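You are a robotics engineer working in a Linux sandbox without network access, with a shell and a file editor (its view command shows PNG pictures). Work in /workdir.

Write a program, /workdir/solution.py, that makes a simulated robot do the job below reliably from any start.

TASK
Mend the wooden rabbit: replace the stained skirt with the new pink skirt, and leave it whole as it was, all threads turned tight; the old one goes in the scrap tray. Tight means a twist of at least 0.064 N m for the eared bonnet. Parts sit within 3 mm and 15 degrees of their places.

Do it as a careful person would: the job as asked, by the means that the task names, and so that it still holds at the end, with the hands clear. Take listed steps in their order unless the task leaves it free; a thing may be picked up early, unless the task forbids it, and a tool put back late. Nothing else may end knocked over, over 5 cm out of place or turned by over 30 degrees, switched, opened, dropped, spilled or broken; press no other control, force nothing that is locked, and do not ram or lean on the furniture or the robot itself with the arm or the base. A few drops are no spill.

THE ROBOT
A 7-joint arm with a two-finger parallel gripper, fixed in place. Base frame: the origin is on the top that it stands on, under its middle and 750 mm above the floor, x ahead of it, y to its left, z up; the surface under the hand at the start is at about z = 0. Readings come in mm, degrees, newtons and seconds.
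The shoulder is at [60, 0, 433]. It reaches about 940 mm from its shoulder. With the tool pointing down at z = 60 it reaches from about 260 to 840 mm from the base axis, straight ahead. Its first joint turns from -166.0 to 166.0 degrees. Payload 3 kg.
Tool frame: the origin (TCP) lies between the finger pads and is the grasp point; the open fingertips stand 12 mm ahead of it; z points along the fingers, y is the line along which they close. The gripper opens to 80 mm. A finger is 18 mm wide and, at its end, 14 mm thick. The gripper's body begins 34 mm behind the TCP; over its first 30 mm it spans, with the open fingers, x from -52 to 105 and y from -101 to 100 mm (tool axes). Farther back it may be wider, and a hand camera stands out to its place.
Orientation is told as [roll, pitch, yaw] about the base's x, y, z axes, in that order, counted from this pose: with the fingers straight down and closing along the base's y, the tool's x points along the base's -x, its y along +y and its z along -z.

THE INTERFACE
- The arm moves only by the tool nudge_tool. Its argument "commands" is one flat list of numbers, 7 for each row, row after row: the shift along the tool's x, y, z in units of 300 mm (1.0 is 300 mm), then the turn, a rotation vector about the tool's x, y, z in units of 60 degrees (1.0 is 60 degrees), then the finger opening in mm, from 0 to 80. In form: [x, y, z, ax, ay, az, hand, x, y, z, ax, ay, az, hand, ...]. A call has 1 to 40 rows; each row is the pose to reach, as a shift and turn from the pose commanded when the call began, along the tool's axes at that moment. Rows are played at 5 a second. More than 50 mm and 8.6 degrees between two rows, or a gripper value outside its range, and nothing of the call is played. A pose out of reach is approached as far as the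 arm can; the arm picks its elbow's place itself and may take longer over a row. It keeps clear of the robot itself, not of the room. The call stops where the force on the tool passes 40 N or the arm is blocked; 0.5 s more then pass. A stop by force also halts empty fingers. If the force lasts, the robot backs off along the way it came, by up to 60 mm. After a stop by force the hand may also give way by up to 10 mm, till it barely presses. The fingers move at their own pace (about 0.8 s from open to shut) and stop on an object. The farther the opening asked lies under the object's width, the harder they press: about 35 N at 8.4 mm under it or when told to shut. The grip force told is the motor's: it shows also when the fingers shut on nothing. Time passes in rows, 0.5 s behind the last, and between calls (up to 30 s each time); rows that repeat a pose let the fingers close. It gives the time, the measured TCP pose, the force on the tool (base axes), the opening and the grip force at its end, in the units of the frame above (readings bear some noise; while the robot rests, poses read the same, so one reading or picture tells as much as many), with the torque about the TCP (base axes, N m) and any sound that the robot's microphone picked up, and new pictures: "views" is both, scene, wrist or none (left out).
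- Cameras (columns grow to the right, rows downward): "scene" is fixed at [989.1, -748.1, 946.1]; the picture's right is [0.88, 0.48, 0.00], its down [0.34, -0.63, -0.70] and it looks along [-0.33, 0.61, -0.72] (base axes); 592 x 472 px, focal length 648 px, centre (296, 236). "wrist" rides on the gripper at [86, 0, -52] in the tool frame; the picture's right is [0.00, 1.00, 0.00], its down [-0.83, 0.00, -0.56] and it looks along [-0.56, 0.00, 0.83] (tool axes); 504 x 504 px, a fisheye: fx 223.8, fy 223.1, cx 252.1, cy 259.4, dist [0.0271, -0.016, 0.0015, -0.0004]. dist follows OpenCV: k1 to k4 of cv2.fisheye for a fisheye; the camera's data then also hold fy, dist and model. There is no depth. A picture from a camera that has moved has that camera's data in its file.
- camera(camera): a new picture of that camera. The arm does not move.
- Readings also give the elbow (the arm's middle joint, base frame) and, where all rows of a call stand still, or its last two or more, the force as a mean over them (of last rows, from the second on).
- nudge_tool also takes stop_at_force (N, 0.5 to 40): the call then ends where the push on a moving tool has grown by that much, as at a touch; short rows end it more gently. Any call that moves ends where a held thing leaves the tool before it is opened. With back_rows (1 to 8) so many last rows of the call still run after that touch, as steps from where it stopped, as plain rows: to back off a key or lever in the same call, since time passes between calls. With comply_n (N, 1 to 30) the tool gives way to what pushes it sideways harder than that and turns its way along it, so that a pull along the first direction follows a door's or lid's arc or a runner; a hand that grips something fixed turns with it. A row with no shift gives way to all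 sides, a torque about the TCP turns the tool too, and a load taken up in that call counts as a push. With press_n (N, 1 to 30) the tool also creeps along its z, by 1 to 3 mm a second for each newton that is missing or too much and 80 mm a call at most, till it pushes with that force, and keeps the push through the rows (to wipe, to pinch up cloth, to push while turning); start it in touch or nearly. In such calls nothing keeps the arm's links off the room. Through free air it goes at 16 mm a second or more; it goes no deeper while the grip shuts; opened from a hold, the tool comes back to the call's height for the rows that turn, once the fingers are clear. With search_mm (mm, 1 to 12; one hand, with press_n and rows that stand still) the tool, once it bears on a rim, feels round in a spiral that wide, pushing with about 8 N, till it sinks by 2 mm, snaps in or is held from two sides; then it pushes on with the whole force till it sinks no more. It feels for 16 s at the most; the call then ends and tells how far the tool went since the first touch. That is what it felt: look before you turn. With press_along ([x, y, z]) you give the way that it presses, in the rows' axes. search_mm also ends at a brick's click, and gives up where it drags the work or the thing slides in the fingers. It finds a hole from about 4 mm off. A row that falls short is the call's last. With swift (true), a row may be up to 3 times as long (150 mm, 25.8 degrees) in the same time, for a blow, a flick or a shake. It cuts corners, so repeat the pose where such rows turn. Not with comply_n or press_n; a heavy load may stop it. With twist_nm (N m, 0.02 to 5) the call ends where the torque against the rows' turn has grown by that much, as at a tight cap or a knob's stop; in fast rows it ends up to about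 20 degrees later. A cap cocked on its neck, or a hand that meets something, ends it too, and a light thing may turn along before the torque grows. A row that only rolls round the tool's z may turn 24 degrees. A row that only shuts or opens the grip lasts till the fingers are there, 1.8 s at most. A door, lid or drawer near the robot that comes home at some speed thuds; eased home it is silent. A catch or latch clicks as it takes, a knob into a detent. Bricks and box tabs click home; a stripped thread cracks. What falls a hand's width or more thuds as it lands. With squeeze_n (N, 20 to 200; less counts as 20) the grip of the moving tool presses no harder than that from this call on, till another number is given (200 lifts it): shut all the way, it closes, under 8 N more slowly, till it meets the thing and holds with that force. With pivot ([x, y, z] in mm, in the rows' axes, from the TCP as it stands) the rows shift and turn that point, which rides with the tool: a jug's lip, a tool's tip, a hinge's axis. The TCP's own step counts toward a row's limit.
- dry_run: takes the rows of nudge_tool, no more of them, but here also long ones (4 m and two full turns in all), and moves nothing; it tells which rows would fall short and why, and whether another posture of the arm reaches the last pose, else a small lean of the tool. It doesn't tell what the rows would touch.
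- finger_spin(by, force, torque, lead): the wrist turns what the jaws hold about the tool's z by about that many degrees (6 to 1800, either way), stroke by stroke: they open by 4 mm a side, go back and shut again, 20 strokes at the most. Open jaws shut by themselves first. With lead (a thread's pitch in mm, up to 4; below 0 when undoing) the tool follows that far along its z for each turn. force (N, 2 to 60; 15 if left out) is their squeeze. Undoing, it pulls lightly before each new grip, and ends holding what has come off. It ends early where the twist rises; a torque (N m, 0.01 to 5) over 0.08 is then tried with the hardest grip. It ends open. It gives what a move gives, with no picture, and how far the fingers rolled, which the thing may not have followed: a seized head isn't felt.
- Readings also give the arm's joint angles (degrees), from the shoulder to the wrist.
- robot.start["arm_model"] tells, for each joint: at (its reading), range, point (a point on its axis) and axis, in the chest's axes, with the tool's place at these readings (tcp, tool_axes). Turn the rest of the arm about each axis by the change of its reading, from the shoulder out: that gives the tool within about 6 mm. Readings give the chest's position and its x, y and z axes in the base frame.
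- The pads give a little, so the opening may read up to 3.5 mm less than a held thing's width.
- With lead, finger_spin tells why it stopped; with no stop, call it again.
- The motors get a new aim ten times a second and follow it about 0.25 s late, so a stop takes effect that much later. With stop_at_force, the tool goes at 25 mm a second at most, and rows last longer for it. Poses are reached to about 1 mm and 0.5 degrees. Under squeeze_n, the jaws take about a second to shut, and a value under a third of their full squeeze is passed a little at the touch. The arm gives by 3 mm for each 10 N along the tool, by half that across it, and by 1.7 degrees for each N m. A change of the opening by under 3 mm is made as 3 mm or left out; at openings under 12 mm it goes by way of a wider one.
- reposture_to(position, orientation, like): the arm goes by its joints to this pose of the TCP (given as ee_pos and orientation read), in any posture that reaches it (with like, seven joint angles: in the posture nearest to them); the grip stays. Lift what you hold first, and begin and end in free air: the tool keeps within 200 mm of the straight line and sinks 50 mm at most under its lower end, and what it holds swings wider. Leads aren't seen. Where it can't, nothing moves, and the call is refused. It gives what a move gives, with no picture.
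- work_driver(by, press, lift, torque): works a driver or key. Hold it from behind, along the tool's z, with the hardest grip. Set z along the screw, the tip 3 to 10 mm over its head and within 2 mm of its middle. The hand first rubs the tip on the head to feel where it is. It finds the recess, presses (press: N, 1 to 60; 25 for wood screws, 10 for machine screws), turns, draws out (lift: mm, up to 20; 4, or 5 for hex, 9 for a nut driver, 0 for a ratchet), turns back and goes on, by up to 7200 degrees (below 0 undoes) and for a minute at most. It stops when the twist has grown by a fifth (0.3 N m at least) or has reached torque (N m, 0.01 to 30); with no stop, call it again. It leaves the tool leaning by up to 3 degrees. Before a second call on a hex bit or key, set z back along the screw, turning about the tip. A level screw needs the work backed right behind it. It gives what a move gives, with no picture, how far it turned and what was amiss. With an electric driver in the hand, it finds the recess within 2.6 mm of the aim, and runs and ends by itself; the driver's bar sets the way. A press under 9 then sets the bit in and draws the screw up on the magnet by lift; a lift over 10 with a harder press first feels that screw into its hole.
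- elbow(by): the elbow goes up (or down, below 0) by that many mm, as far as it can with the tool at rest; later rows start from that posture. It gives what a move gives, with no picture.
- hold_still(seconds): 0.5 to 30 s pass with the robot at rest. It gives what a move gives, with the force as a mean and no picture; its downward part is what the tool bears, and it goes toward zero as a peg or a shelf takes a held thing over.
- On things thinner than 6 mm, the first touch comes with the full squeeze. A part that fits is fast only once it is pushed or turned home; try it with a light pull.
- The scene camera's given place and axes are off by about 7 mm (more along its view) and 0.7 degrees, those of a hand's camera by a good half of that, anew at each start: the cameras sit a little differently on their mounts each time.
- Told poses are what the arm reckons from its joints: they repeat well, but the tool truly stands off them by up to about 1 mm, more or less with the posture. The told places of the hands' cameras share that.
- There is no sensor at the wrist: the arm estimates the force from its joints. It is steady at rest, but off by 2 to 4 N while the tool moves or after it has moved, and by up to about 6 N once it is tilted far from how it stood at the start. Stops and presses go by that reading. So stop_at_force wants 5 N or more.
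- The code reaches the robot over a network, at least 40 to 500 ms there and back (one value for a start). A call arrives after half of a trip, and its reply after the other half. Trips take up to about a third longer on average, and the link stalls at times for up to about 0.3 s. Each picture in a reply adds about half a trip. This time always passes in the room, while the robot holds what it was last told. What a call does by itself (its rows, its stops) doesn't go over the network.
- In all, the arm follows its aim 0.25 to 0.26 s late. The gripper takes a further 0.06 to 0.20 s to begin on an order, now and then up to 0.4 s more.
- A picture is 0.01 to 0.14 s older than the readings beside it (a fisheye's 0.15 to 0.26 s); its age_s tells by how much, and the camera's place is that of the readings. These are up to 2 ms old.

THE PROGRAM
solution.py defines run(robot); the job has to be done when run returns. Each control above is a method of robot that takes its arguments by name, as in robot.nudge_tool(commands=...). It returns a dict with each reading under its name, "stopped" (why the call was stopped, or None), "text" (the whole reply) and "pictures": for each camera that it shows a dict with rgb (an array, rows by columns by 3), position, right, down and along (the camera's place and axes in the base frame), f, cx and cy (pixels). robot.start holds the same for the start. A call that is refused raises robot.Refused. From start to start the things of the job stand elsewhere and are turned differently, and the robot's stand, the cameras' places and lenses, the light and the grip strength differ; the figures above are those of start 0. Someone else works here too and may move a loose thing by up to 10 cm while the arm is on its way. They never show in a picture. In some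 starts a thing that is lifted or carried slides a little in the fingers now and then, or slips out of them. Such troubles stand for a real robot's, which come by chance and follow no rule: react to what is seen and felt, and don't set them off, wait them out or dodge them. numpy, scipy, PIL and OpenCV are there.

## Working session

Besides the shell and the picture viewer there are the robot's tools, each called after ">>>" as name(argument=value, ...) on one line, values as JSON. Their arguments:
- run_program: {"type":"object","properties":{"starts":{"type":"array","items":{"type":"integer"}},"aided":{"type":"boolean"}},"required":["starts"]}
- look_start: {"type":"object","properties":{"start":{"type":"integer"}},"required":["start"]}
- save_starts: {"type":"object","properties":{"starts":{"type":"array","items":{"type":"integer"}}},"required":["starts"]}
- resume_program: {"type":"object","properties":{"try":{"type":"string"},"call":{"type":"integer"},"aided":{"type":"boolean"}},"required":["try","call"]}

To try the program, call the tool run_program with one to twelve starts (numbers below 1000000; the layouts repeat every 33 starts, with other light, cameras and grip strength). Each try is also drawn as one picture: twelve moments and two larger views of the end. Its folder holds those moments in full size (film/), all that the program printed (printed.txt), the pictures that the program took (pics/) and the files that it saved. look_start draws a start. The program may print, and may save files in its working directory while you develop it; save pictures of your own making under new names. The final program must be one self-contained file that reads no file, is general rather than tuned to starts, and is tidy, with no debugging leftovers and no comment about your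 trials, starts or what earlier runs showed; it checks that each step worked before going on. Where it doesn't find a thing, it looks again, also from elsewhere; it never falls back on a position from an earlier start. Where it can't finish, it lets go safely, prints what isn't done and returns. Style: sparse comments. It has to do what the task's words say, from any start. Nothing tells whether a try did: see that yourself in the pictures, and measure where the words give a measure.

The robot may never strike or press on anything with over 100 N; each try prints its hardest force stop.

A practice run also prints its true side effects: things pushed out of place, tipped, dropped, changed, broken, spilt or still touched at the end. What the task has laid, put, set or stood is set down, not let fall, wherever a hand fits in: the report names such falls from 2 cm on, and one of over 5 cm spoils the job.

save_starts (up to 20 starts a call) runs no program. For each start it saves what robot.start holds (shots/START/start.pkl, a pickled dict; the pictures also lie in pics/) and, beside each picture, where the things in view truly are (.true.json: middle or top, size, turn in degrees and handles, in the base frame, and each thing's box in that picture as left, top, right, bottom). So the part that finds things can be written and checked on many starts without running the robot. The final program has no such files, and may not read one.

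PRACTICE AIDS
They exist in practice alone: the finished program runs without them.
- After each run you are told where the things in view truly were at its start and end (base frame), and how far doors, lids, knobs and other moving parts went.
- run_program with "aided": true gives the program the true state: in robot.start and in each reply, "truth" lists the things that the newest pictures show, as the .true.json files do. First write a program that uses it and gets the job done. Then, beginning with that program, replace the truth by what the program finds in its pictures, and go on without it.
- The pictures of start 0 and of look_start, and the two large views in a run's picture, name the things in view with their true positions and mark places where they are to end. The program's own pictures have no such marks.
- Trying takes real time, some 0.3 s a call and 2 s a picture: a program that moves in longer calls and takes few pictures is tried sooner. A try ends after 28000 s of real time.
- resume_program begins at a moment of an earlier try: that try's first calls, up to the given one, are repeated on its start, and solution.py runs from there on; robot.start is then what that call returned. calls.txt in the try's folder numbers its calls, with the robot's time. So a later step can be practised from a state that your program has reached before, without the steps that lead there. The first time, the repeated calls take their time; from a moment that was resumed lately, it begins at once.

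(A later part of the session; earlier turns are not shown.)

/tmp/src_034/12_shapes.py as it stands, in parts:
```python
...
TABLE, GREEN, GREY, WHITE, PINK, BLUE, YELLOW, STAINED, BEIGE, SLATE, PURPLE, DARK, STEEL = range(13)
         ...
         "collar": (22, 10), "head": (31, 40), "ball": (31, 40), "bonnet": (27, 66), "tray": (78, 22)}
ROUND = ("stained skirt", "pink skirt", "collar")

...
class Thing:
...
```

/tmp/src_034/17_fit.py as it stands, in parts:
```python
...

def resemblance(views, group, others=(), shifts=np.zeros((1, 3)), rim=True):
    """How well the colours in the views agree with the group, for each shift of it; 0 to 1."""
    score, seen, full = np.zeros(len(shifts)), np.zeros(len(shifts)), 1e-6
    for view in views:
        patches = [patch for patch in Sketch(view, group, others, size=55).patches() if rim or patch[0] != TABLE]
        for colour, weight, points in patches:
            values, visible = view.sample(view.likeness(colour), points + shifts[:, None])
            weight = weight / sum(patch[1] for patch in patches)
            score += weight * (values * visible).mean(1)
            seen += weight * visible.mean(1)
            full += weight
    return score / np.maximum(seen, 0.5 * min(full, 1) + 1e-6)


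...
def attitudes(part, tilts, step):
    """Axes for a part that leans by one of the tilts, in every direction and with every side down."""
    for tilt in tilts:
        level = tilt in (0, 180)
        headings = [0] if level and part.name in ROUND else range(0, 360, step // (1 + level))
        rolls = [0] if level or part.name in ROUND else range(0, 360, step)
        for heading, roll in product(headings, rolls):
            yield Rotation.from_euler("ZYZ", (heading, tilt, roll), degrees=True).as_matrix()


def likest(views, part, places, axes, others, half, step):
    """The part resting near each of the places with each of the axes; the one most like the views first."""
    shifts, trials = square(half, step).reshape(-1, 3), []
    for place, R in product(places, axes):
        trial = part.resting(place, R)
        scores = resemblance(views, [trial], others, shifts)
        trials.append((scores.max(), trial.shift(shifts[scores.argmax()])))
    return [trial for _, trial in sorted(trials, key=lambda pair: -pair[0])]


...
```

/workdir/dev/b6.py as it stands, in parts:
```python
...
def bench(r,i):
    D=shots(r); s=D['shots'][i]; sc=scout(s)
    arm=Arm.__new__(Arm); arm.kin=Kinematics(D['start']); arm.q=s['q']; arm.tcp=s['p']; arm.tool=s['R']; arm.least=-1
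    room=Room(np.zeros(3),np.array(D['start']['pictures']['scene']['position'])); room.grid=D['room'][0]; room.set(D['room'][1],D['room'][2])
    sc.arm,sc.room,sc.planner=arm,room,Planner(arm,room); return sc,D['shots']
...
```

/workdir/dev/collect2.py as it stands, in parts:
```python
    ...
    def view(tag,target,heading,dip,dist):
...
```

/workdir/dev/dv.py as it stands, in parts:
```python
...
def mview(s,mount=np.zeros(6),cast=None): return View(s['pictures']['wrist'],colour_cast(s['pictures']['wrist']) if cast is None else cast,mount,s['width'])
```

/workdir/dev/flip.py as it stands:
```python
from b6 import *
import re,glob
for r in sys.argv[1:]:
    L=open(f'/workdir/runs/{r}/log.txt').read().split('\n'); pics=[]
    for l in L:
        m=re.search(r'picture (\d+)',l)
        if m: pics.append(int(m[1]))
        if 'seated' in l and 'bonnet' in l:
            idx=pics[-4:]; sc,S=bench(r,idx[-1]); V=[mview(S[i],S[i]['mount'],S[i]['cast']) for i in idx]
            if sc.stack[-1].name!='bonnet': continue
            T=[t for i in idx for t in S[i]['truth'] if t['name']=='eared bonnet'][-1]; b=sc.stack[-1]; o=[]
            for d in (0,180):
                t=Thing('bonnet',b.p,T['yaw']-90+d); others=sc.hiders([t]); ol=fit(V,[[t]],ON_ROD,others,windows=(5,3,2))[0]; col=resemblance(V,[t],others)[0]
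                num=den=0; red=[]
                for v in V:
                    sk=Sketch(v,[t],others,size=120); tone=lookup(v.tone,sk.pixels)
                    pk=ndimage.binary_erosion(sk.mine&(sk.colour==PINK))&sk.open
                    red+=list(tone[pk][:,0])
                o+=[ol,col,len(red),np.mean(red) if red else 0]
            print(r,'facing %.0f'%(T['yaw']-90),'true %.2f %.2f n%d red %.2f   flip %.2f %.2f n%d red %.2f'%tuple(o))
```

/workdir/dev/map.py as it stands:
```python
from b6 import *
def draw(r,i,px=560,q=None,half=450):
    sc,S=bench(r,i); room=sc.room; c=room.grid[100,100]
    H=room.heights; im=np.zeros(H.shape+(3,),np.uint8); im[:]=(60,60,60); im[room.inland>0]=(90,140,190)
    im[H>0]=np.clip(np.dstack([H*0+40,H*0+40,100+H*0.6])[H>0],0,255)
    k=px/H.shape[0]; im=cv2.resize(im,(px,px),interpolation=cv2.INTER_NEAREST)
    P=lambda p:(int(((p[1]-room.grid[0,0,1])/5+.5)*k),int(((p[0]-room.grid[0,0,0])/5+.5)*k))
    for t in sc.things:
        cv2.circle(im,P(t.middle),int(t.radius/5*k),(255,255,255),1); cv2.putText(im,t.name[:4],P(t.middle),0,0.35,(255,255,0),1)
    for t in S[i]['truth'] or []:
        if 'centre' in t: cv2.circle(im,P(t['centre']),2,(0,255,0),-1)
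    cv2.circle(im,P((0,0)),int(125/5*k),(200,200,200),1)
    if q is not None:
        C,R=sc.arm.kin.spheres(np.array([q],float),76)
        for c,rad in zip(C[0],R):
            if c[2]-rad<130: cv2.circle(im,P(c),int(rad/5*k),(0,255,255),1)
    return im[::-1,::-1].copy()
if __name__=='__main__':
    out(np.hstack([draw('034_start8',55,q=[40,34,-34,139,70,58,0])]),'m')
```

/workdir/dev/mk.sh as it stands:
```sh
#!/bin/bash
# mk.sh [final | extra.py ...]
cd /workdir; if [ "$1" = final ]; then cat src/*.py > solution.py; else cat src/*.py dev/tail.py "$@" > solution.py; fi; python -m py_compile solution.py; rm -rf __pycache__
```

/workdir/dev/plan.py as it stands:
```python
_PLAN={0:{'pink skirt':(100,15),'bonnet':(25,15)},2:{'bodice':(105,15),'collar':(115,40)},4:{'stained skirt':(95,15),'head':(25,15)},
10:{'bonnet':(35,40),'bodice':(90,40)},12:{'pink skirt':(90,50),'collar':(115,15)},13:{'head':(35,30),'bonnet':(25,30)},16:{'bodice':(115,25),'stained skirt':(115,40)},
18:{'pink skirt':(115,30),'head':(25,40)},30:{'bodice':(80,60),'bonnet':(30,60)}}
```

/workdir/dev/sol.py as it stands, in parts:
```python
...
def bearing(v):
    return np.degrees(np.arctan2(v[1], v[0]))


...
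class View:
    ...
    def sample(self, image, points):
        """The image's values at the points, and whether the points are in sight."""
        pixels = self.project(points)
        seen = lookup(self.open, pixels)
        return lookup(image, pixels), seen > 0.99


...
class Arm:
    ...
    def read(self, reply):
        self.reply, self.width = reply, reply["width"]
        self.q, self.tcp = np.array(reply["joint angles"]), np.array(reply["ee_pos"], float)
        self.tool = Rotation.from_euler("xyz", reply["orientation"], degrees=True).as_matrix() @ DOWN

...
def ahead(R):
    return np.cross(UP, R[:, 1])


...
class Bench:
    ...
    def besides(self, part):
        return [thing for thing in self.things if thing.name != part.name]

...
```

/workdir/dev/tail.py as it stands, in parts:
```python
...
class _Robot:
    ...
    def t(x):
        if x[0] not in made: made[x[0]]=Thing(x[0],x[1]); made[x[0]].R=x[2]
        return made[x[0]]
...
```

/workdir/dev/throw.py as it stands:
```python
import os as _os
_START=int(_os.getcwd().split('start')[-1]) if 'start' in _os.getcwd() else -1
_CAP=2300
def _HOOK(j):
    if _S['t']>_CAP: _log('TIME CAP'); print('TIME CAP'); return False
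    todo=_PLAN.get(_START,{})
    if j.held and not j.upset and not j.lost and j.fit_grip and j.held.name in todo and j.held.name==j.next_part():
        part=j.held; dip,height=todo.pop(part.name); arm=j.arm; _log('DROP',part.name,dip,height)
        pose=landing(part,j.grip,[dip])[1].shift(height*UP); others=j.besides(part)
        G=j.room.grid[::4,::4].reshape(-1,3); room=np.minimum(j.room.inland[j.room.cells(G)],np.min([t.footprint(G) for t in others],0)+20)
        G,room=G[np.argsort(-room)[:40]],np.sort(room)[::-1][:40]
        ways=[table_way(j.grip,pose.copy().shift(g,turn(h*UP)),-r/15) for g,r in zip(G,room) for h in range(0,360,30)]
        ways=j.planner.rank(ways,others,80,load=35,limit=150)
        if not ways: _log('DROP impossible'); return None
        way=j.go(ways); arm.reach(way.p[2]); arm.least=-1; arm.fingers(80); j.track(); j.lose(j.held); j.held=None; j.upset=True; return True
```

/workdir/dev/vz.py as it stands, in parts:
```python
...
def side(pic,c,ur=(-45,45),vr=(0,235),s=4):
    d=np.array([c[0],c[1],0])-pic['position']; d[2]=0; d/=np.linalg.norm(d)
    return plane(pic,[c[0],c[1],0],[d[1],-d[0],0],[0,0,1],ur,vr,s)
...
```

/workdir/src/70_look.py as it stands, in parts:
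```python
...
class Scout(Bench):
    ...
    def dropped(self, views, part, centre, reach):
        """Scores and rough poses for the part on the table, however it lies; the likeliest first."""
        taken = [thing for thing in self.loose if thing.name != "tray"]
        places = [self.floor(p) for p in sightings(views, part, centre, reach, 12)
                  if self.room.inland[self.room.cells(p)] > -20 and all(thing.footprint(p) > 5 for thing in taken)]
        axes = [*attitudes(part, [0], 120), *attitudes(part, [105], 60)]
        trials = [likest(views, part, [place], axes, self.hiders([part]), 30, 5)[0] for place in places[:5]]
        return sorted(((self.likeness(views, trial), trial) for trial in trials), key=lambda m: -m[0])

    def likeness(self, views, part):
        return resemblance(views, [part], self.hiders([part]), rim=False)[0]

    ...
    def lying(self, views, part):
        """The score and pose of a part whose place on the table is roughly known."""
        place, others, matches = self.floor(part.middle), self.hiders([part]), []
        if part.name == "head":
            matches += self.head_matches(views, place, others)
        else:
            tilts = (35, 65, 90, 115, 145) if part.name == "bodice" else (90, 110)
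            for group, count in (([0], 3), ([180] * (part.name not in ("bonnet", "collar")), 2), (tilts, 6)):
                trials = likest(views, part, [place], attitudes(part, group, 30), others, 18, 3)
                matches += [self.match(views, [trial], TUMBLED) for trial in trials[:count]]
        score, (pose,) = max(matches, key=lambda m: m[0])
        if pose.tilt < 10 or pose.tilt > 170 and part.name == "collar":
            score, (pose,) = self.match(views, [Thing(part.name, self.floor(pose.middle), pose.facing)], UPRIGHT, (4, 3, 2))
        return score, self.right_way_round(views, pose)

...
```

View /workdir/view/m.png

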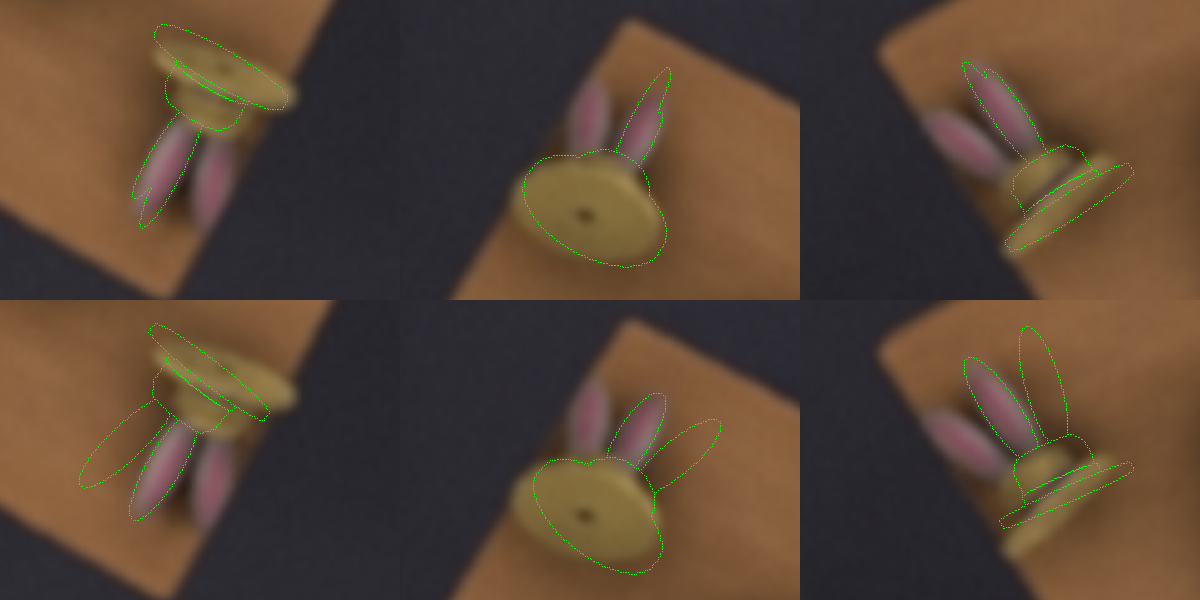

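```bash
cd /workdir; python - <<'E'
def sub(f,a,b,n=1):
    s=open(f).read(); assert s.count(a)==1,(f,a,s.count(a)); open(f,'w').write(s.replace(a,b))
f='src/17_fit.py'
sub(f,'''def resemblance(views, group, others=(), shifts=np.zeros((1, 3)), rim=True):
    """How well the colours in the views agree with the group, for each shift of it; 0 to 1."""
''','''def resemblance(views, group, others=(), shifts=np.zeros((1, 3)), rim=True, bulk=0):
    """How well the colours in the views agree with the group, for each shift of it; 0 to 1.

    With `bulk`, any colour but the table's counts that much for the group."""
''')
sub(f,'''            values, visible = view.sample(view.likeness(colour), points + shifts[:, None])
''','''            image = view.likeness(colour)
            if bulk and colour != TABLE:
                image = (1 - bulk) * image + bulk * (1 - view.likeness(TABLE))
            values, visible = view.sample(image, points + shifts[:, None])
''')
sub(f,'scores = resemblance(views, [trial], others, shifts)\n        trials','scores = resemblance(views, [trial], others, shifts, bulk=0.5)\n        trials')
sub(f,'''        headings = [0] if level and part.name in ROUND else range(0, 360, step // (1 + level))
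        rolls = [0] if level or part.name in ROUND else range(0, 360, step)
''','''        rolls = [0] if level or part.name in ROUND else range(0, 360, 180 if part.name == "bonnet" else step)
        headings = [0] if level and part.name in ROUND else range(0, 360, step // (1 + (len(rolls) < 3)))
''')
f='src/70_look.py'
sub(f,'''            tilts = (35, 65, 90, 115, 145) if part.name == "bodice" else (90, 110)
''','')
sub(f,'(tilts, 6)):','(LYING[part.name], 6)):')
sub(f,'*attitudes(part, [105], 60)]','*attitudes(part, [np.median(LYING[part.name])], 60)]')
sub('src/12_shapes.py','''ROUND = (''','''# How far each part leans when it lies on its side.
LYING = {"stained skirt": (90, 107), "pink skirt": (90, 107), "bodice": (35, 65, 90, 115, 145), "collar": (90,),
         "head": (90,), "bonnet": (113,)}
ROUND = (''')
E
cat > /tmp/t.py <<'E'
import sys; sys.path.insert(0,'/workdir/dev')
from map import *
def T(f,*a):
    t0=time.time(); r=f(*a); print('   %.1fs'%(time.time()-t0),end=' '); return r
sc,S=bench('034_start16',73)
V=[mview(S[i],S[i]['mount'],S[i]['cast']) for i in (71,72,73)]
G=T(sc.dropped,V,Thing('bonnet',np.zeros(3)),np.array([600,-50,0.]),220); print([(round(s,2),np.round(t.middle)) for s,t in G])
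s,p=T(sc.lying,V,G[0][1]); print(s,p.middle,p.tilt,p.R[:,2],p.R[:,0]); print([t for t in S[73]['truth'] if 'bonnet' in t['name']])
sc.loose.append(p); W=T(sc.free_ways,p,sc.besides(p)); print(len(W),[(round(w.cost,1),round(w.choice[0].cost,1),round(bearing(ahead(w.R[0]))),round(np.degrees(np.arctan2(-w.R[0][2,2],w.R[0][2,0])))) for w in W[:4]])
E
cd dev; python /tmp/t.py | head -30; python flip.py 034_start11 | head -3
```

```text
   2.1s [(np.float64(0.3), array([700., -95.,  13.])), (np.float64(0.04), array([425.,  -5.,  13.])), (np.float64(0.02), array([410.,  -0.,  13.])), (np.float64(0.01), array([450.,  60.,  22.]))]
   2.3s 1.3009254807911412 [702.88 -95.06  15.42] 112.97074415470982 [ 0.27 -0.88 -0.39] [-0.   -0.41  0.91]
[{'name': 'eared bonnet', 'centre': [705.0, -94.0, 13.0], 'size': [54.0, 54.0, 66.0], 'yaw': -163.0, 'tilt': 113, 'foot_top_z': [-25.0, 51.0]}]
   0.3s 279 [(np.float64(2.6), np.float64(1.1), -73, 117), (np.float64(2.6), np.float64(1.1), -73, 117), (np.float64(2.7), np.float64(1.1), -73, 117), (np.float64(2.7), np.float64(1.1), -73, 117)]
034_start11 facing -117 true 0.79 0.54 n809 red 0.38   flip 0.82 0.54 n0 red 0.00
034_start11 facing -167 true 0.78 0.54 n519 red 0.32   flip 0.77 0.52 n63 red 0.04
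```

```bash
cd /workdir; dev/mk.sh dev/throw.py dev/plan.py
```

```text
(no output)
```

>>> run_program(starts=[0,2,4,8,10,11,12,13,15,16,18,30], aided=true)

```text
start 0: the program ran to its end; ended at 2350 s after 1236 calls; force stops 0; side effects: none; picture: runs/035_start0/film.png
truly, at the start (base frame, mm): rabbit stand middle [641.0, -31.0, 86.0], turned 39.0 degrees; pink skirt middle [700.0, -213.0, 25.0], turned 13.0 degrees; blue bodice middle [644.0, -34.0, 91.0], turned 39.0 degrees; ruff collar middle [641.0, -31.0, 115.0], turned 39.0 degrees; wooden rabbit head middle [644.0, -34.0, 140.0], turned 39.0 degrees; eared bonnet middle [641.0, -31.0, 194.0], turned 39.0 degrees; stained skirt middle [641.0, -31.0, 47.0], turned 39.0 degrees; scrap tray top [660.0, 125.0, 4.0], turned 90.0 degrees; doll ear middle [269.0, -163.0, 224.0], turned to 0.1 degrees (shut -60.0, open 60.0); ball of yarn middle [379.0, 67.0, 104.0], turned -70.0 degrees; ball of yarn middle [448.0, 1.0, 49.0], turned -83.0 degrees; ball of yarn middle [337.0, -14.0, 53.0], turned 110.0 degrees; doll ear middle [195.0, -161.0, 224.0], turned to 0.1 degrees (shut -60.0, open 60.0); wicker basket middle [390.0, 70.0, 43.0], turned -82.0 degrees; far doll arm middle [297.0, -209.0, 67.0], turned to 0.0 degrees (shut -40.0, open 170.0); ball of yarn middle [427.0, 153.0, 55.0], turned 99.0 degrees
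truly, at the end (base frame, mm): rabbit stand middle [647.0, -31.0, 86.0], turned 17.0 degrees; pink skirt middle [647.0, -31.0, 47.0], turned 104.0 degrees; blue bodice middle [647.0, -35.0, 91.0], turned 16.0 degrees; ruff collar middle [647.0, -31.0, 115.0], turned 11.0 degrees; wooden rabbit head middle [648.0, -35.0, 140.0], turned 17.0 degrees; eared bonnet middle [647.0, -31.0, 194.0], turned 16.0 degrees; stained skirt middle [675.0, 116.0, 29.0], turned 105.0 degrees; scrap tray top [660.0, 125.0, 4.0], turned 90.0 degrees; ball of yarn middle [374.0, 74.0, 100.0], turned -73.0 degrees; ball of yarn middle [421.0, 162.0, 55.0], turned 100.0 degrees; ball of yarn middle [444.0, 11.0, 48.0], turned -83.0 degrees; scrap tray middle [660.0, 125.0, 11.0], turned 90.0 degrees; wicker basket middle [384.0, 78.0, 43.0], turned -81.0 degrees; ball of yarn middle [332.0, -7.0, 53.0], turned 111.0 degrees; ball of yarn middle [313.0, 144.0, 48.0], turned -93.0 degrees; doll ear middle [269.0, -163.0, 224.0], turned to 0.1 degrees (shut -60.0, open 60.0)
truly, parts that move: doll ear turns from -60 (shut) to 60 (open) degrees: 0.1 at the start, 0.1 to 0.1 on the way, 0.1 at the end; doll ear turns from -60 (shut) to 60 (open) degrees: 0.1 at the start, 0.1 to 0.1 on the way, 0.1 at the end; far doll arm turns from -40 (shut) to 170 (open) degrees: 0 at the start, 0 to 0 on the way, 0 at the end; doll ear turns from -60 (shut) to 60 (open) degrees: 0.1 at the start, 0.1 to 0.1 on the way, 0.1 at the end; doll leg turns from -12 (shut) to 85 (open) degrees: -0.1 at the start, -0.1 to -0.1 on the way, -0.1 at the end
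Setback: the part slipped in the fingers.
Setback: the part slipped in the fingers.
Setback: the part slipped in the fingers.
TIME CAP

start 2: the program ran to its end; ended at 1296 s after 678 calls; force stops 0; side effects: none; picture: runs/035_start2/film.png
truly, at the start (base frame, mm): rabbit stand middle [666.0, -167.0, 86.0], turned 70.0 degrees; pink skirt middle [732.0, -22.0, 25.0], turned 62.0 degrees; blue bodice middle [670.0, -168.0, 91.0], turned 70.0 degrees; ruff collar middle [666.0, -167.0, 115.0], turned 70.0 degrees; wooden rabbit head middle [670.0, -168.0, 140.0], turned 70.0 degrees; eared bonnet middle [666.0, -167.0, 194.0], turned 70.0 degrees; stained skirt middle [666.0, -167.0, 47.0], turned 70.0 degrees; scrap tray top [660.0, 125.0, 4.0], turned 90.0 degrees; doll ear middle [269.0, -163.0, 224.0], turned to 0.1 degrees (shut -60.0, open 60.0); doll ear middle [195.0, -161.0, 224.0], turned to 0.1 degrees (shut -60.0, open 60.0); far doll arm middle [297.0, -209.0, 67.0], turned to 0.0 degrees (shut -40.0, open 170.0); ball of yarn middle [379.0, 67.0, 104.0], turned -70.0 degrees; felt rabbit doll middle [230.0, -211.0, 106.0], turned -90.0 degrees; ball of yarn middle [337.0, -14.0, 53.0], turned 110.0 degrees; ball of yarn middle [448.0, 1.0, 49.0], turned -83.0 degrees; doll skirt middle [227.0, -235.0, 50.0], its own corners [[177.0, -216.0, 6.0], [168.0, -348.0, 36.0], [268.0, -344.0, 33.0], [278.0, -169.0, 11.0]], 49% lying open
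truly, at the end (base frame, mm): rabbit stand middle [664.0, -168.0, 86.0], turned 59.0 degrees; pink skirt middle [665.0, -168.0, 47.0], turned 50.0 degrees; blue bodice middle [667.0, -170.0, 91.0], turned 58.0 degrees; ruff collar middle [665.0, -168.0, 115.0], turned -37.0 degrees; wooden rabbit head middle [668.0, -170.0, 140.0], turned 58.0 degrees; eared bonnet middle [664.0, -168.0, 194.0], turned 59.0 degrees; stained skirt middle [674.0, 117.0, 29.0], turned 151.0 degrees; scrap tray top [660.0, 125.0, 4.0], turned 90.0 degrees; scrap tray middle [660.0, 125.0, 11.0], turned 90.0 degrees; ball of yarn middle [448.0, 1.0, 49.0], turned -83.0 degrees; ball of yarn middle [379.0, 67.0, 104.0], turned -70.0 degrees
truly, parts that move: doll ear turns from -60 (shut) to 60 (open) degrees: 0.1 at the start, 0.1 to 0.1 on the way, 0.1 at the end; doll ear turns from -60 (shut) to 60 (open) degrees: 0.1 at the start, 0.1 to 0.1 on the way, 0.1 at the end; far doll arm turns from -40 (shut) to 170 (open) degrees: 0 at the start, 0 to 0 on the way, 0 at the end; doll ear turns from -60 (shut) to 60 (open) degrees: 0.1 at the start, 0.1 to 0.1 on the way, 0.1 at the end; doll leg turns from -12 (shut) to 85 (open) degrees: -0.1 at the start, -0.1 to -0.1 on the way, -0.1 at the end; doll leg turns from -12 (shut) to 85 (open) degrees: -0.1 at the start, -0.1 to -0.1 on the way, -0.1 at the end; near doll arm turns from -40 (shut) to 170 (open) degrees: 0 at the start, 0 to 0 on the way, 0 at the end; doll leg turns from -12 (shut) to 85 (open) degrees: -0 at the start, -0 to -0 on the way, -0 at the end
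Setback: the bodice is not where it was.

start 4: the program ran to its end; ended at 1277 s after 677 calls; force stops 0; side effects: none; picture: runs/035_start4/film.png
truly, at the start (base frame, mm): rabbit stand middle [617.0, -38.0, 86.0], turned 68.0 degrees; pink skirt middle [721.0, -221.0, 25.0], turned -18.0 degrees; blue bodice middle [621.0, -39.0, 91.0], turned 68.0 degrees; ruff collar middle [617.0, -38.0, 115.0], turned 68.0 degrees; wooden rabbit head middle [621.0, -39.0, 140.0], turned 68.0 degrees; eared bonnet middle [617.0, -38.0, 194.0], turned 68.0 degrees; stained skirt middle [617.0, -38.0, 47.0], turned 68.0 degrees; scrap tray top [660.0, 125.0, 4.0], turned 90.0 degrees; ball of yarn middle [427.0, 153.0, 55.0], turned 99.0 degrees; ball of yarn middle [320.0, 137.0, 48.0], turned -94.0 degrees; ball of yarn middle [379.0, 67.0, 104.0], turned -70.0 degrees
truly, at the end (base frame, mm): rabbit stand middle [623.0, -35.0, 86.0], turned 56.0 degrees; pink skirt middle [623.0, -34.0, 47.0], turned 52.0 degrees; blue bodice middle [626.0, -36.0, 91.0], turned 54.0 degrees; ruff collar middle [623.0, -34.0, 115.0], turned 56.0 degrees; wooden rabbit head middle [626.0, -36.0, 140.0], turned 54.0 degrees; eared bonnet middle [623.0, -35.0, 194.0], turned 55.0 degrees; stained skirt middle [659.0, 126.0, 29.0], turned -117.0 degrees; scrap tray top [660.0, 125.0, 4.0], turned 90.0 degrees; ball of yarn middle [379.0, 67.0, 104.0], turned -70.0 degrees; ball of yarn middle [448.0, 1.0, 49.0], turned -83.0 degrees; doll ear middle [269.0, -163.0, 224.0], turned to 0.1 degrees (shut -60.0, open 60.0); scrap tray middle [660.0, 125.0, 11.0], turned 90.0 degrees; ball of yarn middle [427.0, 153.0, 55.0], turned 99.0 degrees; ball of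 yarn middle [337.0, -14.0, 53.0], turned 110.0 degrees; wicker basket middle [390.0, 70.0, 43.0], turned -82.0 degrees
truly, parts that move: doll ear turns from -60 (shut) to 60 (open) degrees: 0.1 at the start, 0.1 to 0.1 on the way, 0.1 at the end; doll ear turns from -60 (shut) to 60 (open) degrees: 0.1 at the start, 0.1 to 0.1 on the way, 0.1 at the end; far doll arm turns from -40 (shut) to 170 (open) degrees: 0 at the start, 0 to 0 on the way, 0 at the end; doll ear turns from -60 (shut) to 60 (open) degrees: 0.1 at the start, 0.1 to 0.1 on the way, 0.1 at the end; doll leg turns from -12 (shut) to 85 (open) degrees: -0.1 at the start, -0.1 to -0.1 on the way, -0.1 at the end

start 8: the program ran to its end; ended at 1129 s after 568 calls; force stops 0; side effects: none; picture: runs/035_start8/film.png
truly, at the start (base frame, mm): rabbit stand middle [332.0, -31.0, 86.0], turned -16.0 degrees; pink skirt middle [261.0, 160.0, 25.0], turned 66.0 degrees; blue bodice middle [331.0, -34.0, 91.0], turned -16.0 degrees; ruff collar middle [332.0, -31.0, 115.0], turned -16.0 degrees; wooden rabbit head middle [331.0, -34.0, 140.0], turned -16.0 degrees; eared bonnet middle [332.0, -31.0, 194.0], turned -16.0 degrees; stained skirt middle [332.0, -31.0, 47.0], turned -16.0 degrees; scrap tray top [575.0, -10.0, 4.0], turned 0.0 degrees; doll ear middle [287.0, 381.0, 224.0], turned to 0.1 degrees (shut -60.0, open 60.0); ball of yarn middle [517.0, 270.0, 104.0], turned -160.0 degrees; doll ear middle [290.0, 454.0, 224.0], turned to 0.1 degrees (shut -60.0, open 60.0); ball of yarn middle [436.0, 313.0, 53.0], turned 20.0 degrees; ball of yarn middle [451.0, 202.0, 49.0], turned -173.0 degrees; wicker basket middle [520.0, 260.0, 43.0], turned -172.0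 degrees; ball of yarn middle [603.0, 223.0, 55.0], turned 9.0 degrees; ball of yarn middle [587.0, 330.0, 48.0], turned 176.0 degrees
truly, at the end (base frame, mm): rabbit stand middle [332.0, -31.0, 86.0], turned -23.0 degrees; pink skirt middle [332.0, -32.0, 47.0], turned -22.0 degrees; blue bodice middle [331.0, -35.0, 91.0], turned -23.0 degrees; ruff collar middle [332.0, -32.0, 115.0], turned -22.0 degrees; wooden rabbit head middle [330.0, -35.0, 140.0], turned -22.0 degrees; eared bonnet middle [332.0, -31.0, 194.0], turned -24.0 degrees; stained skirt middle [583.0, 5.0, 29.0], turned 29.0 degrees; scrap tray top [575.0, -10.0, 4.0], turned 0.0 degrees; scrap tray middle [575.0, -10.0, 11.0], turned 0.0 degrees
truly, parts that move: doll ear turns from -60 (shut) to 60 (open) degrees: 0.1 at the start, 0.1 to 0.1 on the way, 0.1 at the end; doll ear turns from -60 (shut) to 60 (open) degrees: 0.1 at the start, 0.1 to 0.1 on the way, 0.1 at the end; doll ear turns from -60 (shut) to 60 (open) degrees: 0.1 at the start, 0.1 to 0.1 on the way, 0.1 at the end; far doll arm turns from -40 (shut) to 170 (open) degrees: 0 at the start, 0 to 0 on the way, 0 at the end

start 10: the program ran to its end; ended at 960 s after 555 calls; force stops 0; side effects: none; picture: runs/035_start10/film.png
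truly, at the start (base frame, mm): rabbit stand middle [342.0, -2.0, 86.0], turned -36.0 degrees; pink skirt middle [172.0, 69.0, 25.0], turned -104.0 degrees; blue bodice middle [340.0, -5.0, 91.0], turned -36.0 degrees; ruff collar middle [342.0, -2.0, 115.0], turned -36.0 degrees; wooden rabbit head middle [340.0, -5.0, 140.0], turned -36.0 degrees; eared bonnet middle [342.0, -2.0, 194.0], turned -36.0 degrees; stained skirt middle [342.0, -2.0, 47.0], turned -36.0 degrees; scrap tray top [525.0, -10.0, 4.0], turned 0.0 degrees; scrap tray middle [525.0, -10.0, 11.0], turned 0.0 degrees; ball of yarn middle [401.0, 202.0, 49.0], turned -173.0 degrees; ball of yarn middle [467.0, 270.0, 104.0], turned -160.0 degrees; ball of yarn middle [553.0, 223.0, 55.0], turned 9.0 degrees; wicker basket middle [470.0, 260.0, 43.0], turned -172.0 degrees; ball of yarn middle [386.0, 313.0, 53.0], turned 20.0 degrees; ball of yarn middle [537.0, 330.0, 48.0], turned 176.0 degrees
truly, at the end (base frame, mm): rabbit stand middle [342.0, -2.0, 86.0], turned -36.0 degrees; pink skirt middle [175.0, 57.0, 25.0], turned -97.0 degrees; blue bodice middle [530.0, -104.0, 19.0], turned 1.0 degrees; ruff collar middle [380.0, -117.0, 5.0], turned -120.0 degrees; wooden rabbit head middle [619.0, 113.0, 20.0], turned -151.0 degrees; eared bonnet middle [289.0, 123.0, 33.0], turned 60.0 degrees; stained skirt middle [532.0, 2.0, 29.0], turned 16.0 degrees; scrap tray top [525.0, -10.0, 4.0], turned 0.0 degrees; ball of yarn middle [401.0, 202.0, 49.0], turned -173.0 degrees; far doll arm middle [191.0, 353.0, 67.0], turned to 0.0 degrees (shut -40.0, open 170.0); pink ribbon roll middle [64.0, 299.0, 19.0], turned 180.0 degrees; lace roll middle [101.0, 315.0, 18.0], turned 180.0 degrees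; grey ribbon roll middle [115.0, 340.0, 20.0], turned 180.0 degrees; ball of yarn middle [386.0, 313.0, 53.0], turned 20.0 degrees; ball of yarn middle [467.0, 270.0, 104.0], turned -160.0 degrees; felt rabbit doll middle [190.0, 420.0, 106.0], turned 180.0 degrees
truly, parts that move: doll ear turns from -60 (shut) to 60 (open) degrees: 0.1 at the start, 0.1 to 0.1 on the way, 0.1 at the end; doll ear turns from -60 (shut) to 60 (open) degrees: 0.1 at the start, 0.1 to 0.1 on the way, 0.1 at the end; doll ear turns from -60 (shut) to 60 (open) degrees: 0.1 at the start, 0.1 to 0.1 on the way, 0.1 at the end; far doll arm turns from -40 (shut) to 170 (open) degrees: 0 at the start, 0 to 0 on the way, 0 at the end; doll leg turns from -12 (shut) to 85 (open) degrees: -0.1 at the start, -0.1 to -0.1 on the way, -0.1 at the end
Setback: a pose was out of reach.
Setback: the part slipped in the fingers.
Setback: the part slipped in the fingers.
Setback: the part slipped in the fingers.
Setback: a pose was out of reach.
Setback: the part slipped in the fingers.
Setback: the part slipped in the fingers.
Setback: the part slipped in the fingers.
Giving up: too much went wrong.
Not done: the pink skirt is not on the rabbit; the bodice is not on the rabbit; the collar is not on the rabbit; the head is not on the rabbit; the bonnet is not on the rabbit; the bonnet is not tight.

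start 11: the program ran to its end; ended at 943 s after 535 calls; force stops 0; side effects: none; picture: runs/035_start11/film.png
truly, at the start (base frame, mm): rabbit stand middle [28.0, -265.0, 86.0], turned -68.0 degrees; pink skirt middle [-50.0, -462.0, 25.0], turned 9.0 degrees; blue bodice middle [24.0, -266.0, 91.0], turned -68.0 degrees; ruff collar middle [28.0, -265.0, 115.0], turned -68.0 degrees; wooden rabbit head middle [24.0, -266.0, 140.0], turned -68.0 degrees; eared bonnet middle [28.0, -265.0, 194.0], turned -68.0 degrees; stained skirt middle [28.0, -265.0, 47.0], turned -68.0 degrees; scrap tray top [-10.0, -575.0, 4.0], turned -90.0 degrees; scrap tray middle [-10.0, -575.0, 11.0], turned -90.0 degrees; ball of yarn middle [202.0, -451.0, 49.0], turned 97.0 degrees
truly, at the end (base frame, mm): rabbit stand middle [26.0, -257.0, 86.0], turned -80.0 degrees; pink skirt middle [26.0, -256.0, 47.0], turned 132.0 degrees; blue bodice middle [22.0, -258.0, 91.0], turned -80.0 degrees; ruff collar middle [26.0, -257.0, 115.0], turned -77.0 degrees; wooden rabbit head middle [22.0, -258.0, 140.0], turned -79.0 degrees; eared bonnet middle [26.0, -257.0, 194.0], turned -80.0 degrees; stained skirt middle [-26.0, -583.0, 29.0], turned -136.0 degrees; scrap tray top [-10.0, -575.0, 4.0], turned -90.0 degrees
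truly, parts that move: doll ear turns from -60 (shut) to 60 (open) degrees: 0.1 at the start, 0.1 to 0.1 on the way, 0.1 at the end; doll ear turns from -60 (shut) to 60 (open) degrees: 0.1 at the start, 0.1 to 0.1 on the way, 0.1 at the end; far doll arm turns from -40 (shut) to 170 (open) degrees: 0 at the start, 0 to 0 on the way, 0 at the end; near doll arm turns from -40 (shut) to 170 (open) degrees: 0 at the start, 0 to 0 on the way, 0 at the end; doll ear turns from -60 (shut) to 60 (open) degrees: 0.1 at the start, 0.1 to 0.1 on the way, 0.1 at the end; doll leg turns from -12 (shut) to 85 (open) degrees: -0.1 at the start, -0.1 to -0.1 on the way, -0.1 at the end

start 12: the program ran to its end; ended at 2324 s after 1120 calls; force stops 0; side effects: none; picture: runs/035_start12/film.png
truly, at the start (base frame, mm): rabbit stand middle [716.0, -28.0, 86.0], turned 85.0 degrees; pink skirt middle [596.0, -4.0, 25.0], turned 35.0 degrees; blue bodice middle [720.0, -29.0, 91.0], turned 85.0 degrees; ruff collar middle [716.0, -28.0, 115.0], turned 85.0 degrees; wooden rabbit head middle [720.0, -29.0, 140.0], turned 85.0 degrees; eared bonnet middle [716.0, -28.0, 194.0], turned 85.0 degrees; stained skirt middle [716.0, -28.0, 47.0], turned 85.0 degrees; scrap tray top [660.0, 125.0, 4.0], turned 90.0 degrees; doll ear middle [269.0, -163.0, 224.0], turned to 0.1 degrees (shut -60.0, open 60.0); doll ear middle [195.0, -161.0, 224.0], turned to 0.1 degrees (shut -60.0, open 60.0); felt rabbit doll middle [230.0, -211.0, 106.0], turned -90.0 degrees; far doll arm middle [297.0, -209.0, 67.0], turned to 0.0 degrees (shut -40.0, open 170.0); pink ribbon roll middle [351.0, -336.0, 19.0], turned -90.0 degrees; lace roll middle [335.0, -299.0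, 18.0], turned -90.0 degrees; grey ribbon roll middle [310.0, -285.0, 20.0], turned -90.0 degrees; doll skirt middle [227.0, -235.0, 50.0], its own corners [[177.0, -216.0, 6.0], [168.0, -348.0, 36.0], [268.0, -344.0, 33.0], [278.0, -169.0, 11.0]], 49% lying open
truly, at the end (base frame, mm): rabbit stand middle [719.0, -32.0, 86.0], turned 92.0 degrees; pink skirt middle [719.0, -31.0, 47.0], turned -50.0 degrees; blue bodice middle [723.0, -32.0, 91.0], turned 91.0 degrees; ruff collar middle [720.0, -32.0, 115.0], turned -147.0 degrees; wooden rabbit head middle [724.0, -32.0, 140.0], turned 92.0 degrees; eared bonnet middle [663.0, -347.0, 33.0], turned 45.0 degrees; stained skirt middle [676.0, 117.0, 29.0], turned 151.0 degrees; scrap tray top [660.0, 125.0, 4.0], turned 90.0 degrees; scrap tray middle [660.0, 125.0, 11.0], turned 90.0 degrees; ball of yarn middle [427.0, 153.0, 55.0], turned 99.0 degrees; ball of yarn middle [448.0, 1.0, 49.0], turned -83.0 degrees; ball of yarn middle [379.0, 67.0, 104.0], turned -70.0 degrees
truly, parts that move: doll ear turns from -60 (shut) to 60 (open) degrees: 0.1 at the start, 0.1 to 0.1 on the way, 0.1 at the end; doll ear turns from -60 (shut) to 60 (open) degrees: 0.1 at the start, 0.1 to 0.1 on the way, 0.1 at the end; far doll arm turns from -40 (shut) to 170 (open) degrees: 0 at the start, 0 to 0 on the way, 0 at the end; doll ear turns from -60 (shut) to 60 (open) degrees: 0.1 at the start, 0.1 to 0.1 on the way, 0.1 at the end; doll leg turns from -12 (shut) to 85 (open) degrees: -0.1 at the start, -0.1 to -0.1 on the way, -0.1 at the end
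Setback: something is in the hand's way.
Setback: something is in the hand's way.
Setback: something is in the hand's way.
Setback: something is in the hand's way.
Setback: something is in the hand's way.
Setback: the part slipped in the fingers.
TIME CAP

start 13: the program ran to its end; ended at 1323 s after 739 calls; force stops 0; side effects: none; picture: runs/035_start13/film.png
truly, at the start (base frame, mm): rabbit stand middle [405.0, 10.0, 86.0], turned -39.0 degrees; pink skirt middle [216.0, -70.0, 25.0], turned 156.0 degrees; blue bodice middle [402.0, 7.0, 91.0], turned -39.0 degrees; ruff collar middle [405.0, 10.0, 115.0], turned -39.0 degrees; wooden rabbit head middle [402.0, 7.0, 140.0], turned -39.0 degrees; eared bonnet middle [405.0, 10.0, 194.0], turned -39.0 degrees; stained skirt middle [405.0, 10.0, 47.0], turned -39.0 degrees; scrap tray top [575.0, -10.0, 4.0], turned 0.0 degrees; doll ear middle [287.0, 381.0, 224.0], turned to 0.1 degrees (shut -60.0, open 60.0); ball of yarn middle [517.0, 270.0, 104.0], turned -160.0 degrees; ball of yarn middle [451.0, 202.0, 49.0], turned -173.0 degrees; doll ear middle [290.0, 454.0, 224.0], turned to 0.1 degrees (shut -60.0, open 60.0); ball of yarn middle [436.0, 313.0, 53.0], turned 20.0 degrees; wicker basket middle [520.0, 260.0, 43.0], turned -172.0 degrees; ball of yarn middle [603.0, 223.0, 55.0], turned 9.0 degrees; far doll arm middle [241.0, 353.0, 67.0], turned to 0.0 degrees (shut -40.0, open 170.0)
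truly, at the end (base frame, mm): rabbit stand middle [408.0, 13.0, 86.0], turned -50.0 degrees; pink skirt middle [408.0, 14.0, 47.0], turned 139.0 degrees; blue bodice middle [404.0, 11.0, 91.0], turned -49.0 degrees; ruff collar middle [408.0, 14.0, 115.0], turned -49.0 degrees; wooden rabbit head middle [405.0, 11.0, 140.0], turned -46.0 degrees; eared bonnet middle [408.0, 13.0, 194.0], turned -51.0 degrees; stained skirt middle [575.0, -2.0, 29.0], turned 105.0 degrees; scrap tray top [575.0, -10.0, 4.0], turned 0.0 degrees; scrap tray middle [575.0, -10.0, 11.0], turned 0.0 degrees; ball of yarn middle [451.0, 202.0, 49.0], turned -173.0 degrees
truly, parts that move: doll ear turns from -60 (shut) to 60 (open) degrees: 0.1 at the start, 0.1 to 0.1 on the way, 0.1 at the end; doll ear turns from -60 (shut) to 60 (open) degrees: 0.1 at the start, 0.1 to 0.1 on the way, 0.1 at the end; far doll arm turns from -40 (shut) to 170 (open) degrees: 0 at the start, 0 to 0 on the way, 0 at the end; doll ear turns from -60 (shut) to 60 (open) degrees: 0.1 at the start, 0.1 to 0.1 on the way, 0.1 at the end
Setback: the part slipped in the fingers.

start 15: the program ran to its end; ended at 815 s after 402 calls; force stops 0; side effects: none; picture: runs/035_start15/film.png
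truly, at the start (base frame, mm): rabbit stand middle [269.0, 188.0, 86.0], turned 52.0 degrees; pink skirt middle [146.0, 225.0, 25.0], turned -22.0 degrees; blue bodice middle [272.0, 186.0, 91.0], turned 52.0 degrees; ruff collar middle [269.0, 188.0, 115.0], turned 52.0 degrees; wooden rabbit head middle [272.0, 185.0, 140.0], turned 52.0 degrees; eared bonnet middle [269.0, 188.0, 194.0], turned 52.0 degrees; stained skirt middle [269.0, 188.0, 47.0], turned 52.0 degrees; scrap tray top [343.0, 329.0, 4.0], turned 45.0 degrees; scrap tray middle [343.0, 329.0, 11.0], turned 45.0 degrees
truly, at the end (base frame, mm): rabbit stand middle [268.0, 188.0, 86.0], turned 53.0 degrees; pink skirt middle [138.0, 212.0, 25.0], turned -31.0 degrees; blue bodice middle [333.0, 475.0, 19.0], turned -126.0 degrees; ruff collar middle [398.0, 247.0, 5.0], turned -44.0 degrees; wooden rabbit head middle [241.0, 370.0, 20.0], turned -105.0 degrees; eared bonnet middle [201.0, 97.0, 33.0], turned 0.0 degrees; stained skirt middle [334.0, 341.0, 29.0], turned 138.0 degrees; scrap tray top [342.0, 328.0, 4.0], turned 45.0 degrees; ball of yarn middle [105.0, 392.0, 49.0], turned -128.0 degrees; scrap tray middle [342.0, 328.0, 11.0], turned 45.0 degrees; ball of yarn middle [104.0, 486.0, 104.0], turned -115.0 degrees; wicker basket middle [113.0, 481.0, 43.0], turned -127.0 degrees; ball of yarn middle [16.0, 459.0, 53.0], turned 65.0 degrees; ball of yarn middle [198.0, 513.0, 55.0], turned 54.0 degrees; doll ear middle [-137.0, 402.0, 224.0], turned to 0.1 degrees (shut -60.0, open 60.0); far doll arm middle [-150.0, 349.0, 67.0], turned to 0.0 degrees (shut -40.0, open 170.0)
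truly, parts that move: doll ear turns from -60 (shut) to 60 (open) degrees: 0.1 at the start, 0.1 to 0.1 on the way, 0.1 at the end; doll ear turns from -60 (shut) to 60 (open) degrees: 0.1 at the start, 0.1 to 0.1 on the way, 0.1 at the end; doll ear turns from -60 (shut) to 60 (open) degrees: 0.1 at the start, 0.1 to 0.1 on the way, 0.1 at the end; far doll arm turns from -40 (shut) to 170 (open) degrees: 0 at the start, 0 to 0 on the way, 0 at the end
Setback: a pose was out of reach.
Setback: a pose was out of reach.
Setback: a pose was out of reach.
Setback: the part slipped in the fingers.
Setback: the arm finds no clear way.
Setback: the arm finds no clear way.
Setback: the arm finds no clear way.
Setback: the arm finds no clear way.
Giving up: too much went wrong.
Not done: the pink skirt is not on the rabbit; the bodice is not on the rabbit; the collar is not on the rabbit; the head is not on the rabbit; the bonnet is not on the rabbit; the bonnet is not tight.

start 16: the program ran to its end; ended at 679 s after 389 calls; force stops 0; side effects: none; picture: runs/035_start16/film.png
truly, at the start (base frame, mm): rabbit stand middle [434.0, 36.0, 86.0], turned 9.0 degrees; pink skirt middle [305.0, 18.0, 25.0], turned 142.0 degrees; blue bodice middle [434.0, 32.0, 91.0], turned 9.0 degrees; ruff collar middle [434.0, 36.0, 115.0], turned 9.0 degrees; wooden rabbit head middle [434.0, 32.0, 140.0], turned 9.0 degrees; eared bonnet middle [434.0, 36.0, 194.0], turned 9.0 degrees; stained skirt middle [434.0, 36.0, 47.0], turned 9.0 degrees; scrap tray top [575.0, -10.0, 4.0], turned 0.0 degrees; scrap tray middle [575.0, -10.0, 11.0], turned 0.0 degrees; ball of yarn middle [451.0, 202.0, 49.0], turned -173.0 degrees
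truly, at the end (base frame, mm): rabbit stand middle [434.0, 36.0, 86.0], turned 10.0 degrees; pink skirt middle [305.0, 18.0, 25.0], turned 142.0 degrees; blue bodice middle [676.0, 98.0, 19.0], turned -1.0 degrees; ruff collar middle [376.0, -79.0, 5.0], turned -44.0 degrees; wooden rabbit head middle [260.0, 116.0, 20.0], turned 74.0 degrees; eared bonnet middle [616.0, -108.0, 33.0], turned -75.0 degrees; stained skirt middle [480.0, -96.0, 25.0], turned -137.0 degrees; scrap tray top [575.0, -10.0, 4.0], turned 0.0 degrees; scrap tray middle [575.0, -10.0, 11.0], turned 0.0 degrees; ball of yarn middle [451.0, 202.0, 49.0], turned -173.0 degrees
truly, parts that move: doll ear turns from -60 (shut) to 60 (open) degrees: 0.1 at the start, 0.1 to 0.1 on the way, 0.1 at the end; doll ear turns from -60 (shut) to 60 (open) degrees: 0.1 at the start, 0.1 to 0.1 on the way, 0.1 at the end; far doll arm turns from -40 (shut) to 170 (open) degrees: 0 at the start, 0 to 0 on the way, 0 at the end; doll ear turns from -60 (shut) to 60 (open) degrees: 0.1 at the start, 0.1 to 0.1 on the way, 0.1 at the end
Setback: the stained skirt is not in sight.
Setback: the stained skirt is not in sight.
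Setback: the stained skirt is not in sight.
Setback: the stained skirt is not in sight.
Setback: the stained skirt is not in sight.
Setback: the stained skirt is not in sight.
Giving up: too much went wrong.
Not done: the pink skirt is not on the rabbit; the bodice is not on the rabbit; the collar is not on the rabbit; the head is not on the rabbit; the bonnet is not on the rabbit; the stained skirt is not in the tray; the bonnet is not tight.

start 18: the program ran to its end; ended at 1925 s after 1083 calls; force stops 0; side effects: none; picture: runs/035_start18/film.png
truly, at the start (base frame, mm): rabbit stand middle [401.0, 31.0, 86.0], turned 14.0 degrees; pink skirt middle [284.0, 27.0, 25.0], turned -55.0 degrees; blue bodice middle [402.0, 27.0, 91.0], turned 14.0 degrees; ruff collar middle [401.0, 31.0, 115.0], turned 14.0 degrees; wooden rabbit head middle [402.0, 27.0, 140.0], turned 14.0 degrees; eared bonnet middle [401.0, 31.0, 194.0], turned 14.0 degrees; stained skirt middle [401.0, 31.0, 47.0], turned 14.0 degrees; scrap tray top [575.0, -10.0, 4.0], turned 0.0 degrees
truly, at the end (base frame, mm): rabbit stand middle [400.0, 37.0, 86.0], turned -5.0 degrees; pink skirt middle [399.0, 38.0, 47.0], turned 131.0 degrees; blue bodice middle [399.0, 34.0, 91.0], turned -8.0 degrees; ruff collar middle [400.0, 38.0, 115.0], turned -10.0 degrees; wooden rabbit head middle [399.0, 34.0, 140.0], turned -13.0 degrees; eared bonnet middle [400.0, 37.0, 194.0], turned -3.0 degrees; stained skirt middle [584.0, -28.0, 29.0], turned 3.0 degrees; scrap tray top [575.0, -10.0, 4.0], turned 0.0 degrees; scrap tray middle [575.0, -10.0, 11.0], turned 0.0 degrees; ball of yarn middle [451.0, 202.0, 49.0], turned -173.0 degrees; ball of yarn middle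 [517.0, 270.0, 104.0], turned -160.0 degrees; ball of yarn middle [603.0, 223.0, 55.0], turned 9.0 degrees; wicker basket middle [520.0, 260.0, 43.0], turned -172.0 degrees; ball of yarn middle [436.0, 313.0, 53.0], turned 20.0 degrees
truly, parts that move: doll ear turns from -60 (shut) to 60 (open) degrees: 0.1 at the start, 0.1 to 0.1 on the way, 0.1 at the end; doll ear turns from -60 (shut) to 60 (open) degrees: 0.1 at the start, 0.1 to 0.1 on the way, 0.1 at the end; doll ear turns from -60 (shut) to 60 (open) degrees: 0.1 at the start, 0.1 to 0.1 on the way, 0.1 at the end; far doll arm turns from -40 (shut) to 170 (open) degrees: 0 at the start, 0 to 0 on the way, 0 at the end
Setback: the pink skirt is not in sight.
Setback: the pink skirt is not in sight.
Setback: the bonnet would not go onto the rod.

start 30: the program ran to its end; ended at 1810 s after 862 calls; force stops 0; side effects: none; picture: runs/035_start30/film.png
truly, at the start (base frame, mm): rabbit stand middle [298.0, -76.0, 86.0], turned -10.0 degrees; pink skirt middle [271.0, 37.0, 25.0], turned -109.0 degrees; blue bodice middle [297.0, -80.0, 91.0], turned -10.0 degrees; ruff collar middle [298.0, -76.0, 115.0], turned -10.0 degrees; wooden rabbit head middle [297.0, -80.0, 140.0], turned -10.0 degrees; eared bonnet middle [298.0, -76.0, 194.0], turned -10.0 degrees; stained skirt middle [298.0, -76.0, 47.0], turned -10.0 degrees; scrap tray top [525.0, -10.0, 4.0], turned 0.0 degrees
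truly, at the end (base frame, mm): rabbit stand middle [298.0, -78.0, 86.0], turned -20.0 degrees; pink skirt middle [297.0, -77.0, 47.0], turned -61.0 degrees; blue bodice middle [296.0, -81.0, 91.0], turned -19.0 degrees; ruff collar middle [297.0, -78.0, 115.0], turned -21.0 degrees; wooden rabbit head middle [296.0, -81.0, 140.0], turned -20.0 degrees; eared bonnet middle [298.0, -78.0, 194.0], turned -20.0 degrees; stained skirt middle [529.0, -14.0, 29.0], turned -72.0 degrees; scrap tray top [525.0, -10.0, 4.0], turned 0.0 degrees; ball of yarn middle [404.0, 193.0, 47.0], turned 180.0 degrees; scrap tray middle [525.0, -10.0, 11.0], turned 0.0 degrees; ball of yarn middle [468.0, 267.0, 97.0], turned -160.0 degrees; ball of yarn middle [556.0, 212.0, 53.0], turned 18.0 degrees; wicker basket middle [472.0, 260.0, 43.0], turned -172.0 degrees; ball of yarn middle [387.0, 313.0, 53.0], turned 20.0 degrees; doll ear middle [237.0, 381.0, 224.0], turned to 0.1 degrees (shut -60.0, open 60.0)
truly, parts that move: doll ear turns from -60 (shut) to 60 (open) degrees: 0.1 at the start, 0.1 to 0.1 on the way, 0.1 at the end; doll ear turns from -60 (shut) to 60 (open) degrees: 0.1 at the start, 0.1 to 0.1 on the way, 0.1 at the end; doll ear turns from -60 (shut) to 60 (open) degrees: 0.1 at the start, 0.1 to 0.1 on the way, 0.1 at the end; far doll arm turns from -40 (shut) to 170 (open) degrees: 0 at the start, 0 to 0 on the way, 0 at the end
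Setback: the part slipped in the fingers.
Setback: something is in the hand's way.
Setback: something is in the hand's way.
Setback: something is in the hand's way.
```

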